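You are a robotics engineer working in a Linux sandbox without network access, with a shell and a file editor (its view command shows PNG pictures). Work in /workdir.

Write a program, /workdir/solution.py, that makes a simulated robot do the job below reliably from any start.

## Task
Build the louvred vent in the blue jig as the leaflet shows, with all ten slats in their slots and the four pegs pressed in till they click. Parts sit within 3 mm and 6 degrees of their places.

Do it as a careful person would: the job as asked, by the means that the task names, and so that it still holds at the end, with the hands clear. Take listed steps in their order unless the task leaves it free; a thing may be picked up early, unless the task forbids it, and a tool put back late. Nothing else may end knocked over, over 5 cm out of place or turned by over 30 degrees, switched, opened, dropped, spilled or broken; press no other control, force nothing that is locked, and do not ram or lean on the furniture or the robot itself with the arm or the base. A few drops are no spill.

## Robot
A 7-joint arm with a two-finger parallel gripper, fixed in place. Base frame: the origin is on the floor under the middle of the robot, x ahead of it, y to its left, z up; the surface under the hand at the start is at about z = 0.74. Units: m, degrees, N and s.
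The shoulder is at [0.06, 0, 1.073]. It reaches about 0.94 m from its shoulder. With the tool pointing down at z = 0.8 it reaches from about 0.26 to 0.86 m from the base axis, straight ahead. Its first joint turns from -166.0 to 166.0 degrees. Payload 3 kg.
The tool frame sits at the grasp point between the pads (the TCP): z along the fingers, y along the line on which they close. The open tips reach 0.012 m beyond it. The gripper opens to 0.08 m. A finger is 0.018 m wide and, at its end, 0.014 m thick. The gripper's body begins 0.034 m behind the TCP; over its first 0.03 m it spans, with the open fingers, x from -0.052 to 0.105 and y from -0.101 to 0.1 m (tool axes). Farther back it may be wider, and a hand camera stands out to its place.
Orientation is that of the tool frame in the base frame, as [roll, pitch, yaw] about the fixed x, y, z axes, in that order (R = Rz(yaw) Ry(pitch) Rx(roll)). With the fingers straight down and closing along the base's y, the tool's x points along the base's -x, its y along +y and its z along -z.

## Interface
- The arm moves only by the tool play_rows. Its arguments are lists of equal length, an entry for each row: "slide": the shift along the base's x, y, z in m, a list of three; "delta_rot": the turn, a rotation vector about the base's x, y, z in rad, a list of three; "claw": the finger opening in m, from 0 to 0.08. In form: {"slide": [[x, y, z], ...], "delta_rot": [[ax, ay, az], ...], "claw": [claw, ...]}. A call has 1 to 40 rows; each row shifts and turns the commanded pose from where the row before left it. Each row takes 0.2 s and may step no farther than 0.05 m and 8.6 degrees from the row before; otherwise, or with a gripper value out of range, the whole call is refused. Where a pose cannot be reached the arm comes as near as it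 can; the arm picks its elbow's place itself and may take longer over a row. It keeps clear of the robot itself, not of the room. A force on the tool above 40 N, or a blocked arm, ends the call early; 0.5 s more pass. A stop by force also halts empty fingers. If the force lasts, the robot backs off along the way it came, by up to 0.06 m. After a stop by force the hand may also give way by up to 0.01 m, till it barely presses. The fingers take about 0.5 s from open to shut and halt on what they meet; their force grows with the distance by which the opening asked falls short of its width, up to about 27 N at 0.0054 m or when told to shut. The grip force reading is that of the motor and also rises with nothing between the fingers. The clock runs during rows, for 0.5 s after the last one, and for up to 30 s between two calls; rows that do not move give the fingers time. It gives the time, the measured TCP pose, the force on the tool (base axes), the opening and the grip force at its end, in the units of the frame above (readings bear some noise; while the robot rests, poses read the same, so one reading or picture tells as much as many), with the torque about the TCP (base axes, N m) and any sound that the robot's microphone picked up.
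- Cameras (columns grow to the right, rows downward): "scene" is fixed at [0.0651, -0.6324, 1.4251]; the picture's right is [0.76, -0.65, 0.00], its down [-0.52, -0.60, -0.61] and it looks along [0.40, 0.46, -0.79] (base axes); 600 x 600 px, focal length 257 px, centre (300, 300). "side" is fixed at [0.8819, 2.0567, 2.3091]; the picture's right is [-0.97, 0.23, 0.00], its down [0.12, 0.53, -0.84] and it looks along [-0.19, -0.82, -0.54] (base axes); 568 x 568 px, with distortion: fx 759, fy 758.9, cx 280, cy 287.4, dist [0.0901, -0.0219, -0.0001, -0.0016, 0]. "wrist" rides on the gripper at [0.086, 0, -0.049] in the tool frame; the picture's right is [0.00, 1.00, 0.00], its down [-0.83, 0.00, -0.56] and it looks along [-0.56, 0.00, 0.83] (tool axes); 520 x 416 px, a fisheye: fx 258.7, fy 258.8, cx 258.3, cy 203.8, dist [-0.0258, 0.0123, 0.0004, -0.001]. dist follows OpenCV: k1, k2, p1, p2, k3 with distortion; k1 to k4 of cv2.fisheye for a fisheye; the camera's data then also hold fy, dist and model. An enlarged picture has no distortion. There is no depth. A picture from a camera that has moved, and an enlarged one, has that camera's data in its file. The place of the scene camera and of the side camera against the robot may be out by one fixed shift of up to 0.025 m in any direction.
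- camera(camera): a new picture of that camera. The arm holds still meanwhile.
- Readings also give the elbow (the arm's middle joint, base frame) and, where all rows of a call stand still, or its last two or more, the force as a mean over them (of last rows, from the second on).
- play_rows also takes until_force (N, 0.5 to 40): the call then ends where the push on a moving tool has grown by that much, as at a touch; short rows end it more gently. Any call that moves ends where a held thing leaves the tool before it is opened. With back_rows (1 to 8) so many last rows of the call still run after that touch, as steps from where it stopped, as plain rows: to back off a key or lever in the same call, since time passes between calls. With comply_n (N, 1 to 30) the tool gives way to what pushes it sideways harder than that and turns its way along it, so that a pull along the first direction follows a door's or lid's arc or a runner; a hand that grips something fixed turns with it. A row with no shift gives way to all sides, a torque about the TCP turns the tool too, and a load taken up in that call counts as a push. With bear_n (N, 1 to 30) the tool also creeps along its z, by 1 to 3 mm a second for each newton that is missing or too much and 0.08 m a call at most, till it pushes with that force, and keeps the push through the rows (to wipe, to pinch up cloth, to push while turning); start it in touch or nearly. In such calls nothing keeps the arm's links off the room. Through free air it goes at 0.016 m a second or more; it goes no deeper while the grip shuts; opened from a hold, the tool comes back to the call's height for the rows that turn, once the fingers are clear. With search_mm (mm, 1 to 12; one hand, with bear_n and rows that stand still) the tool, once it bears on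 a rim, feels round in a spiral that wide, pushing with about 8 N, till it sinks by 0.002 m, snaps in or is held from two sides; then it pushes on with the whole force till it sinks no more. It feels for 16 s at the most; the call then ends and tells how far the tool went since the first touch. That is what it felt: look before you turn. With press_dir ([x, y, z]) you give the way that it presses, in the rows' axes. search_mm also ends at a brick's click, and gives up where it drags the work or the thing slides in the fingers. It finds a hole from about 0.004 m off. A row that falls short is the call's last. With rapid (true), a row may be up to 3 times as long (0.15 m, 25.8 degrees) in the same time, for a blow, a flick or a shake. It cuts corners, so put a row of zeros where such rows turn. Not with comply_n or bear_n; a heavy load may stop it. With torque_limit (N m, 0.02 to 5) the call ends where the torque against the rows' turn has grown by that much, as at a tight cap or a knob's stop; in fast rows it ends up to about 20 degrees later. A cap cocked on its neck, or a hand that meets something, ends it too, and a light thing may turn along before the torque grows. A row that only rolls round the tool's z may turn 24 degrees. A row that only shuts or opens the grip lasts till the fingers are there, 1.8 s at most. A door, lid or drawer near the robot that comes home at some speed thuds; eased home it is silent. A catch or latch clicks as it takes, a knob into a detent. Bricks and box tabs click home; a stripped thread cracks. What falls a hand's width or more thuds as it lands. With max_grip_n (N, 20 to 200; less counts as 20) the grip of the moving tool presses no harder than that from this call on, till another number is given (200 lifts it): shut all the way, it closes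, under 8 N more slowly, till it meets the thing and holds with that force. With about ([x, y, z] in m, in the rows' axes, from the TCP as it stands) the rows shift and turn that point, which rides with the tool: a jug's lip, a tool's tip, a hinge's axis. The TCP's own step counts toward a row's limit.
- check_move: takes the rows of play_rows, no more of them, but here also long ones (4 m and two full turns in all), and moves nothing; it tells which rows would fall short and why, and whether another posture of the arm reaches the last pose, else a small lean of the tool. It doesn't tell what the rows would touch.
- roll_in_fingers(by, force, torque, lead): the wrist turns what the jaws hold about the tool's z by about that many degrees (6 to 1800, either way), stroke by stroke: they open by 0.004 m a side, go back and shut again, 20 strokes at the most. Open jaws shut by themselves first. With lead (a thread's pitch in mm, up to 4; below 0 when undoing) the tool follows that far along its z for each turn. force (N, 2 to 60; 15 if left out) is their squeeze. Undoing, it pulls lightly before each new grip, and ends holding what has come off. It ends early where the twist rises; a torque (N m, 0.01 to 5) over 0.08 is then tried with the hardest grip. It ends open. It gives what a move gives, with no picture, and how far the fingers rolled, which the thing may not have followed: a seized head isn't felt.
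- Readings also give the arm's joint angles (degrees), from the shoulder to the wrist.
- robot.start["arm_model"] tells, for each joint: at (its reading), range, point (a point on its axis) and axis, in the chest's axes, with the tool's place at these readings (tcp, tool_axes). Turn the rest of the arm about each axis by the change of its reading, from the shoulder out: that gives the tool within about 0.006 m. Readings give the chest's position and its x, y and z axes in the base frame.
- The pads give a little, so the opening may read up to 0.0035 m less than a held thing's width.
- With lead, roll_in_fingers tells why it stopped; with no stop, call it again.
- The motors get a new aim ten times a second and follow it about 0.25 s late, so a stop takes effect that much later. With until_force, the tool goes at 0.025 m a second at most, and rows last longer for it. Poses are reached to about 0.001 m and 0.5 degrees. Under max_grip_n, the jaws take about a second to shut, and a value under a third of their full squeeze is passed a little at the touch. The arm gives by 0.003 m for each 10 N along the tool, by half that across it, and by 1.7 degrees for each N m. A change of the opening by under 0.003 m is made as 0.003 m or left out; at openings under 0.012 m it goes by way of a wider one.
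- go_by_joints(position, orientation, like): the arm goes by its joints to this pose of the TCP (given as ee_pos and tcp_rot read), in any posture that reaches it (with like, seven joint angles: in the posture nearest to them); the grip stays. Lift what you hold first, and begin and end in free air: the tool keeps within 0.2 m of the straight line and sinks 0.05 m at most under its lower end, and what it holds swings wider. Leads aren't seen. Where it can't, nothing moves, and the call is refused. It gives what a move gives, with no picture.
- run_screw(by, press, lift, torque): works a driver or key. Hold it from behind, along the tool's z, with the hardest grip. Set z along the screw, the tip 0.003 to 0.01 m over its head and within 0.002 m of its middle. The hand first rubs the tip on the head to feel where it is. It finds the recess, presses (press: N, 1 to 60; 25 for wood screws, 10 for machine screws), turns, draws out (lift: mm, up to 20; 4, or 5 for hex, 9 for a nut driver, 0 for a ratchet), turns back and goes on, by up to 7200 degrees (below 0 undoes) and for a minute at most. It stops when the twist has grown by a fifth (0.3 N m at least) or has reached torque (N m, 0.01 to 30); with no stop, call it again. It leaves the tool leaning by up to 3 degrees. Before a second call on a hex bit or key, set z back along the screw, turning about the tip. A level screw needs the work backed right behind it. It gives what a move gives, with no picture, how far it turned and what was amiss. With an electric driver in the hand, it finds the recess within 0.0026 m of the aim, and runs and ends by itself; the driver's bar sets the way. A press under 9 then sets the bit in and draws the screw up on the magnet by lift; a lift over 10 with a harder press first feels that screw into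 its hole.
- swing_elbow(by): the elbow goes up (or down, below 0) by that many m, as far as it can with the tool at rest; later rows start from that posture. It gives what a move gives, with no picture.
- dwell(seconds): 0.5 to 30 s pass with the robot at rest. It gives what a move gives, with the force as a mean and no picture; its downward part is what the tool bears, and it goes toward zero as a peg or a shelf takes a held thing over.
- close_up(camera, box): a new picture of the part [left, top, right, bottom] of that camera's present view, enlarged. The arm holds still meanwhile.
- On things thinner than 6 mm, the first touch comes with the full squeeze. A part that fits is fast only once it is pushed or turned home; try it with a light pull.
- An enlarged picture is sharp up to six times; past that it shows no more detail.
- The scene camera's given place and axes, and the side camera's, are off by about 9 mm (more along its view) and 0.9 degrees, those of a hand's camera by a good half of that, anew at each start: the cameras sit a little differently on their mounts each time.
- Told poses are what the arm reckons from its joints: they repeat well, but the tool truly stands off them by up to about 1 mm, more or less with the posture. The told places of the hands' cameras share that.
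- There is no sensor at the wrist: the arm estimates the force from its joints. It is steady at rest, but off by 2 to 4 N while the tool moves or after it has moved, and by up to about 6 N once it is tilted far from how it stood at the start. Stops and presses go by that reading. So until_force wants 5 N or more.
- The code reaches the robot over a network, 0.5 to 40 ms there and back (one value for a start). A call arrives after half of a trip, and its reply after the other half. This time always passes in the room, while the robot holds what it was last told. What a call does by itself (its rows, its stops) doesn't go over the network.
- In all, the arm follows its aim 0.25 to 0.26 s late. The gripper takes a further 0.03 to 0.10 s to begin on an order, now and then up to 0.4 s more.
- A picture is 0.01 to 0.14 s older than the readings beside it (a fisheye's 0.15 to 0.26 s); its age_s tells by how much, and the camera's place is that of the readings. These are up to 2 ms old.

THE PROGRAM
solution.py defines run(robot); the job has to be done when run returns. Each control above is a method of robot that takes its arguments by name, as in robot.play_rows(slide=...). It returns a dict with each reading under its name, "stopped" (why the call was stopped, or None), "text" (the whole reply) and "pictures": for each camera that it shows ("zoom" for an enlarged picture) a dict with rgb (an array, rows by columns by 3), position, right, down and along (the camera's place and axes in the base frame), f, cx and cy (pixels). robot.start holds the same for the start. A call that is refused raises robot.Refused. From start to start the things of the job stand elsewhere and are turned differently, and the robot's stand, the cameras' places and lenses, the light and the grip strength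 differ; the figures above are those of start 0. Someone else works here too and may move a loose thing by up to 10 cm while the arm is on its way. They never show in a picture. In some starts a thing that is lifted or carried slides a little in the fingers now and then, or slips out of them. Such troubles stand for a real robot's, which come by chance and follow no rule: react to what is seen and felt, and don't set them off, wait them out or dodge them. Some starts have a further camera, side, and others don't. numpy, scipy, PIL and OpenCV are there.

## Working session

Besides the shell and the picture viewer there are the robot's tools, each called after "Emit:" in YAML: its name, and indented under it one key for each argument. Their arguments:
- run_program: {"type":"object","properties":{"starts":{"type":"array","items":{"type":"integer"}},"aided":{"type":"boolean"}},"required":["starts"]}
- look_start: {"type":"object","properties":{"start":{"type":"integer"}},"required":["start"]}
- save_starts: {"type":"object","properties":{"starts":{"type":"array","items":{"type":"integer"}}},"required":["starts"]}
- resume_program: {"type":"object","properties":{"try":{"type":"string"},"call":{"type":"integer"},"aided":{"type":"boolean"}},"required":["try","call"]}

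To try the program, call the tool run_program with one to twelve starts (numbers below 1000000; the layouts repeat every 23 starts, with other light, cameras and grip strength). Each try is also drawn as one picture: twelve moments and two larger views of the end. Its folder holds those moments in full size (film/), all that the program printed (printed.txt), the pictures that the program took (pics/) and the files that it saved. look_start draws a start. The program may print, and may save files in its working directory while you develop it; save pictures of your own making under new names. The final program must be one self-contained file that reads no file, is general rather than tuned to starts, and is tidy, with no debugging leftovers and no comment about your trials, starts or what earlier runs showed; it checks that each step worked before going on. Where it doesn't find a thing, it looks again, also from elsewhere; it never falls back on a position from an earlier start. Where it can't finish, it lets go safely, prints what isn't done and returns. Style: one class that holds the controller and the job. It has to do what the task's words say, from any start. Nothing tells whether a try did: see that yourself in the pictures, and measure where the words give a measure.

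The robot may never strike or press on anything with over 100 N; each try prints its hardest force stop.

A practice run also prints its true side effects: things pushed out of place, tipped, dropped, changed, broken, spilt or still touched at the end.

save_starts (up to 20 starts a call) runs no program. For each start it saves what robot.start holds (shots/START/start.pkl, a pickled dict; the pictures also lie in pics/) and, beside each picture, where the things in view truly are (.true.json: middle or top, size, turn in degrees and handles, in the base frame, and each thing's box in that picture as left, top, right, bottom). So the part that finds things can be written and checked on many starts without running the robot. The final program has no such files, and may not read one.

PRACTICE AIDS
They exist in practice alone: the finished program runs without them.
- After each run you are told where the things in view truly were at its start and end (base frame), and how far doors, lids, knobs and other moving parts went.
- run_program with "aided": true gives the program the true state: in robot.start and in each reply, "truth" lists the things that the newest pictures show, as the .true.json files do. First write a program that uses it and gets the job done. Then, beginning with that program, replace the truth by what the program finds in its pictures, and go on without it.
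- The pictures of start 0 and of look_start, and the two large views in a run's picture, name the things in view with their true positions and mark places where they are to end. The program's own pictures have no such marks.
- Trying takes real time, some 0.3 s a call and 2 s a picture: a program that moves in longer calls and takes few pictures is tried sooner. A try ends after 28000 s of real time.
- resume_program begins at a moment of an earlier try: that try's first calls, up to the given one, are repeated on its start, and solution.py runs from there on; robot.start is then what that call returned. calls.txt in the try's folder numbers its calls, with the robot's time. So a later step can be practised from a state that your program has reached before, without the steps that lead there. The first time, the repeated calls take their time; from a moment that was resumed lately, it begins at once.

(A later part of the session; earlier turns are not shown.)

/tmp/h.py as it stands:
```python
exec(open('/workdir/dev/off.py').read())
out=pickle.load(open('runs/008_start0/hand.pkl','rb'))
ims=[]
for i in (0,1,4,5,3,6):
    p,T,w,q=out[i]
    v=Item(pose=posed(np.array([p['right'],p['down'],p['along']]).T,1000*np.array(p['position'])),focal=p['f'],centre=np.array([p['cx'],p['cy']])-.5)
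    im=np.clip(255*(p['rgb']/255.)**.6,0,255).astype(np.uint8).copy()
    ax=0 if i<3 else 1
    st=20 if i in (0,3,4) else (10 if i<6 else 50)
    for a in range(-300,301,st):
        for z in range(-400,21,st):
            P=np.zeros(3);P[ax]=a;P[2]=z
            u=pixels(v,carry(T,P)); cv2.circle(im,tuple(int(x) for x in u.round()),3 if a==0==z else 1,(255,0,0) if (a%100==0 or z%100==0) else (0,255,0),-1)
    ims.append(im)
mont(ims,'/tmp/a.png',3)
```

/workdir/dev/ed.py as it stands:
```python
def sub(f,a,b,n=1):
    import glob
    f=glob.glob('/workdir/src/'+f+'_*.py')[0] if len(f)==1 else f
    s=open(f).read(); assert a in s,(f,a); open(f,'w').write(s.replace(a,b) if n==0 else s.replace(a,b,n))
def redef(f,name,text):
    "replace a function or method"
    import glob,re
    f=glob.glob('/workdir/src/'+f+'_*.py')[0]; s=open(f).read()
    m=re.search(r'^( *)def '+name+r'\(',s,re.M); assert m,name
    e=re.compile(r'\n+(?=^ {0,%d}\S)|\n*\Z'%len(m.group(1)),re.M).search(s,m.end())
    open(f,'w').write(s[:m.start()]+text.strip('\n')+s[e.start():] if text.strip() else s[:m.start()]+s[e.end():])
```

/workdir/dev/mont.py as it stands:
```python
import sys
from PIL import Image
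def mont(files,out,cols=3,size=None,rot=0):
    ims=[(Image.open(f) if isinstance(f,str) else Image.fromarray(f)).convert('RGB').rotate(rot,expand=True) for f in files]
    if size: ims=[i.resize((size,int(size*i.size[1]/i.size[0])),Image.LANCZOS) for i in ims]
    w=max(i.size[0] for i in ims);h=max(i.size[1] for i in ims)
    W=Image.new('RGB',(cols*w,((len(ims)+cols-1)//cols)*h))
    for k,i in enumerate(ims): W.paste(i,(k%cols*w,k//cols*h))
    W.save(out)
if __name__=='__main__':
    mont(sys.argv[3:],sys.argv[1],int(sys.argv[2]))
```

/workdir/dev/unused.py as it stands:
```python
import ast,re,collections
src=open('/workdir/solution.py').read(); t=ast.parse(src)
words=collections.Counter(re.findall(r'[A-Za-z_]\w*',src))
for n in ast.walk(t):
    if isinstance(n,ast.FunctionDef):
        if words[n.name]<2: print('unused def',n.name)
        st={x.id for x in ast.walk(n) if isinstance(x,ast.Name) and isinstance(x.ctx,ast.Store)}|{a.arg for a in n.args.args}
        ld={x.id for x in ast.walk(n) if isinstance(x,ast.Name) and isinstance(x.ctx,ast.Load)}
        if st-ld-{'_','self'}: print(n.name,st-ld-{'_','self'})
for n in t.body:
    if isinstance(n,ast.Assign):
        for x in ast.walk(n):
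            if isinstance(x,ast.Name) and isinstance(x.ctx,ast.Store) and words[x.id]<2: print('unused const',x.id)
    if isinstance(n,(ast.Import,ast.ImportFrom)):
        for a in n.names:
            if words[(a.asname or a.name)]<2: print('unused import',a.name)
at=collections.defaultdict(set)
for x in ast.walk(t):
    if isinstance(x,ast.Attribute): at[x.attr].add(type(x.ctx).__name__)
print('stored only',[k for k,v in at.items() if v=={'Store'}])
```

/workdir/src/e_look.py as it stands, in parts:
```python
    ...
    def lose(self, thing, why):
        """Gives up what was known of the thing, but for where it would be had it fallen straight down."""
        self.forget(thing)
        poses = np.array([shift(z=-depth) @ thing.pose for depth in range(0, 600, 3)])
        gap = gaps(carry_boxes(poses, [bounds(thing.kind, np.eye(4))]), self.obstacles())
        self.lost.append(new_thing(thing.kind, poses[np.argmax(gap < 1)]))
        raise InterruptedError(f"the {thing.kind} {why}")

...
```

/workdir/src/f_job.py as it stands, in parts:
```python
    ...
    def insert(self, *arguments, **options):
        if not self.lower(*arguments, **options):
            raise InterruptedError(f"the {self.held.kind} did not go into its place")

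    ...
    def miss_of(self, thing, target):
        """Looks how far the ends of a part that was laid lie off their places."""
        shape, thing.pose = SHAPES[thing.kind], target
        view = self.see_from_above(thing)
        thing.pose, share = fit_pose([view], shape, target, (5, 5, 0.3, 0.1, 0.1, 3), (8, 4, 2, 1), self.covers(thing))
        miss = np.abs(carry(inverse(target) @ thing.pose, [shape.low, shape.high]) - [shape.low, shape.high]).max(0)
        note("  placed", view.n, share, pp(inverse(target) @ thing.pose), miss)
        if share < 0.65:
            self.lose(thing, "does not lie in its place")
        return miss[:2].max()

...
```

View /tmp/a.png

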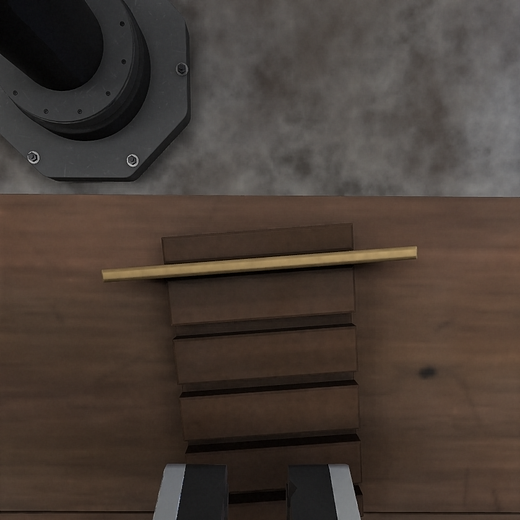

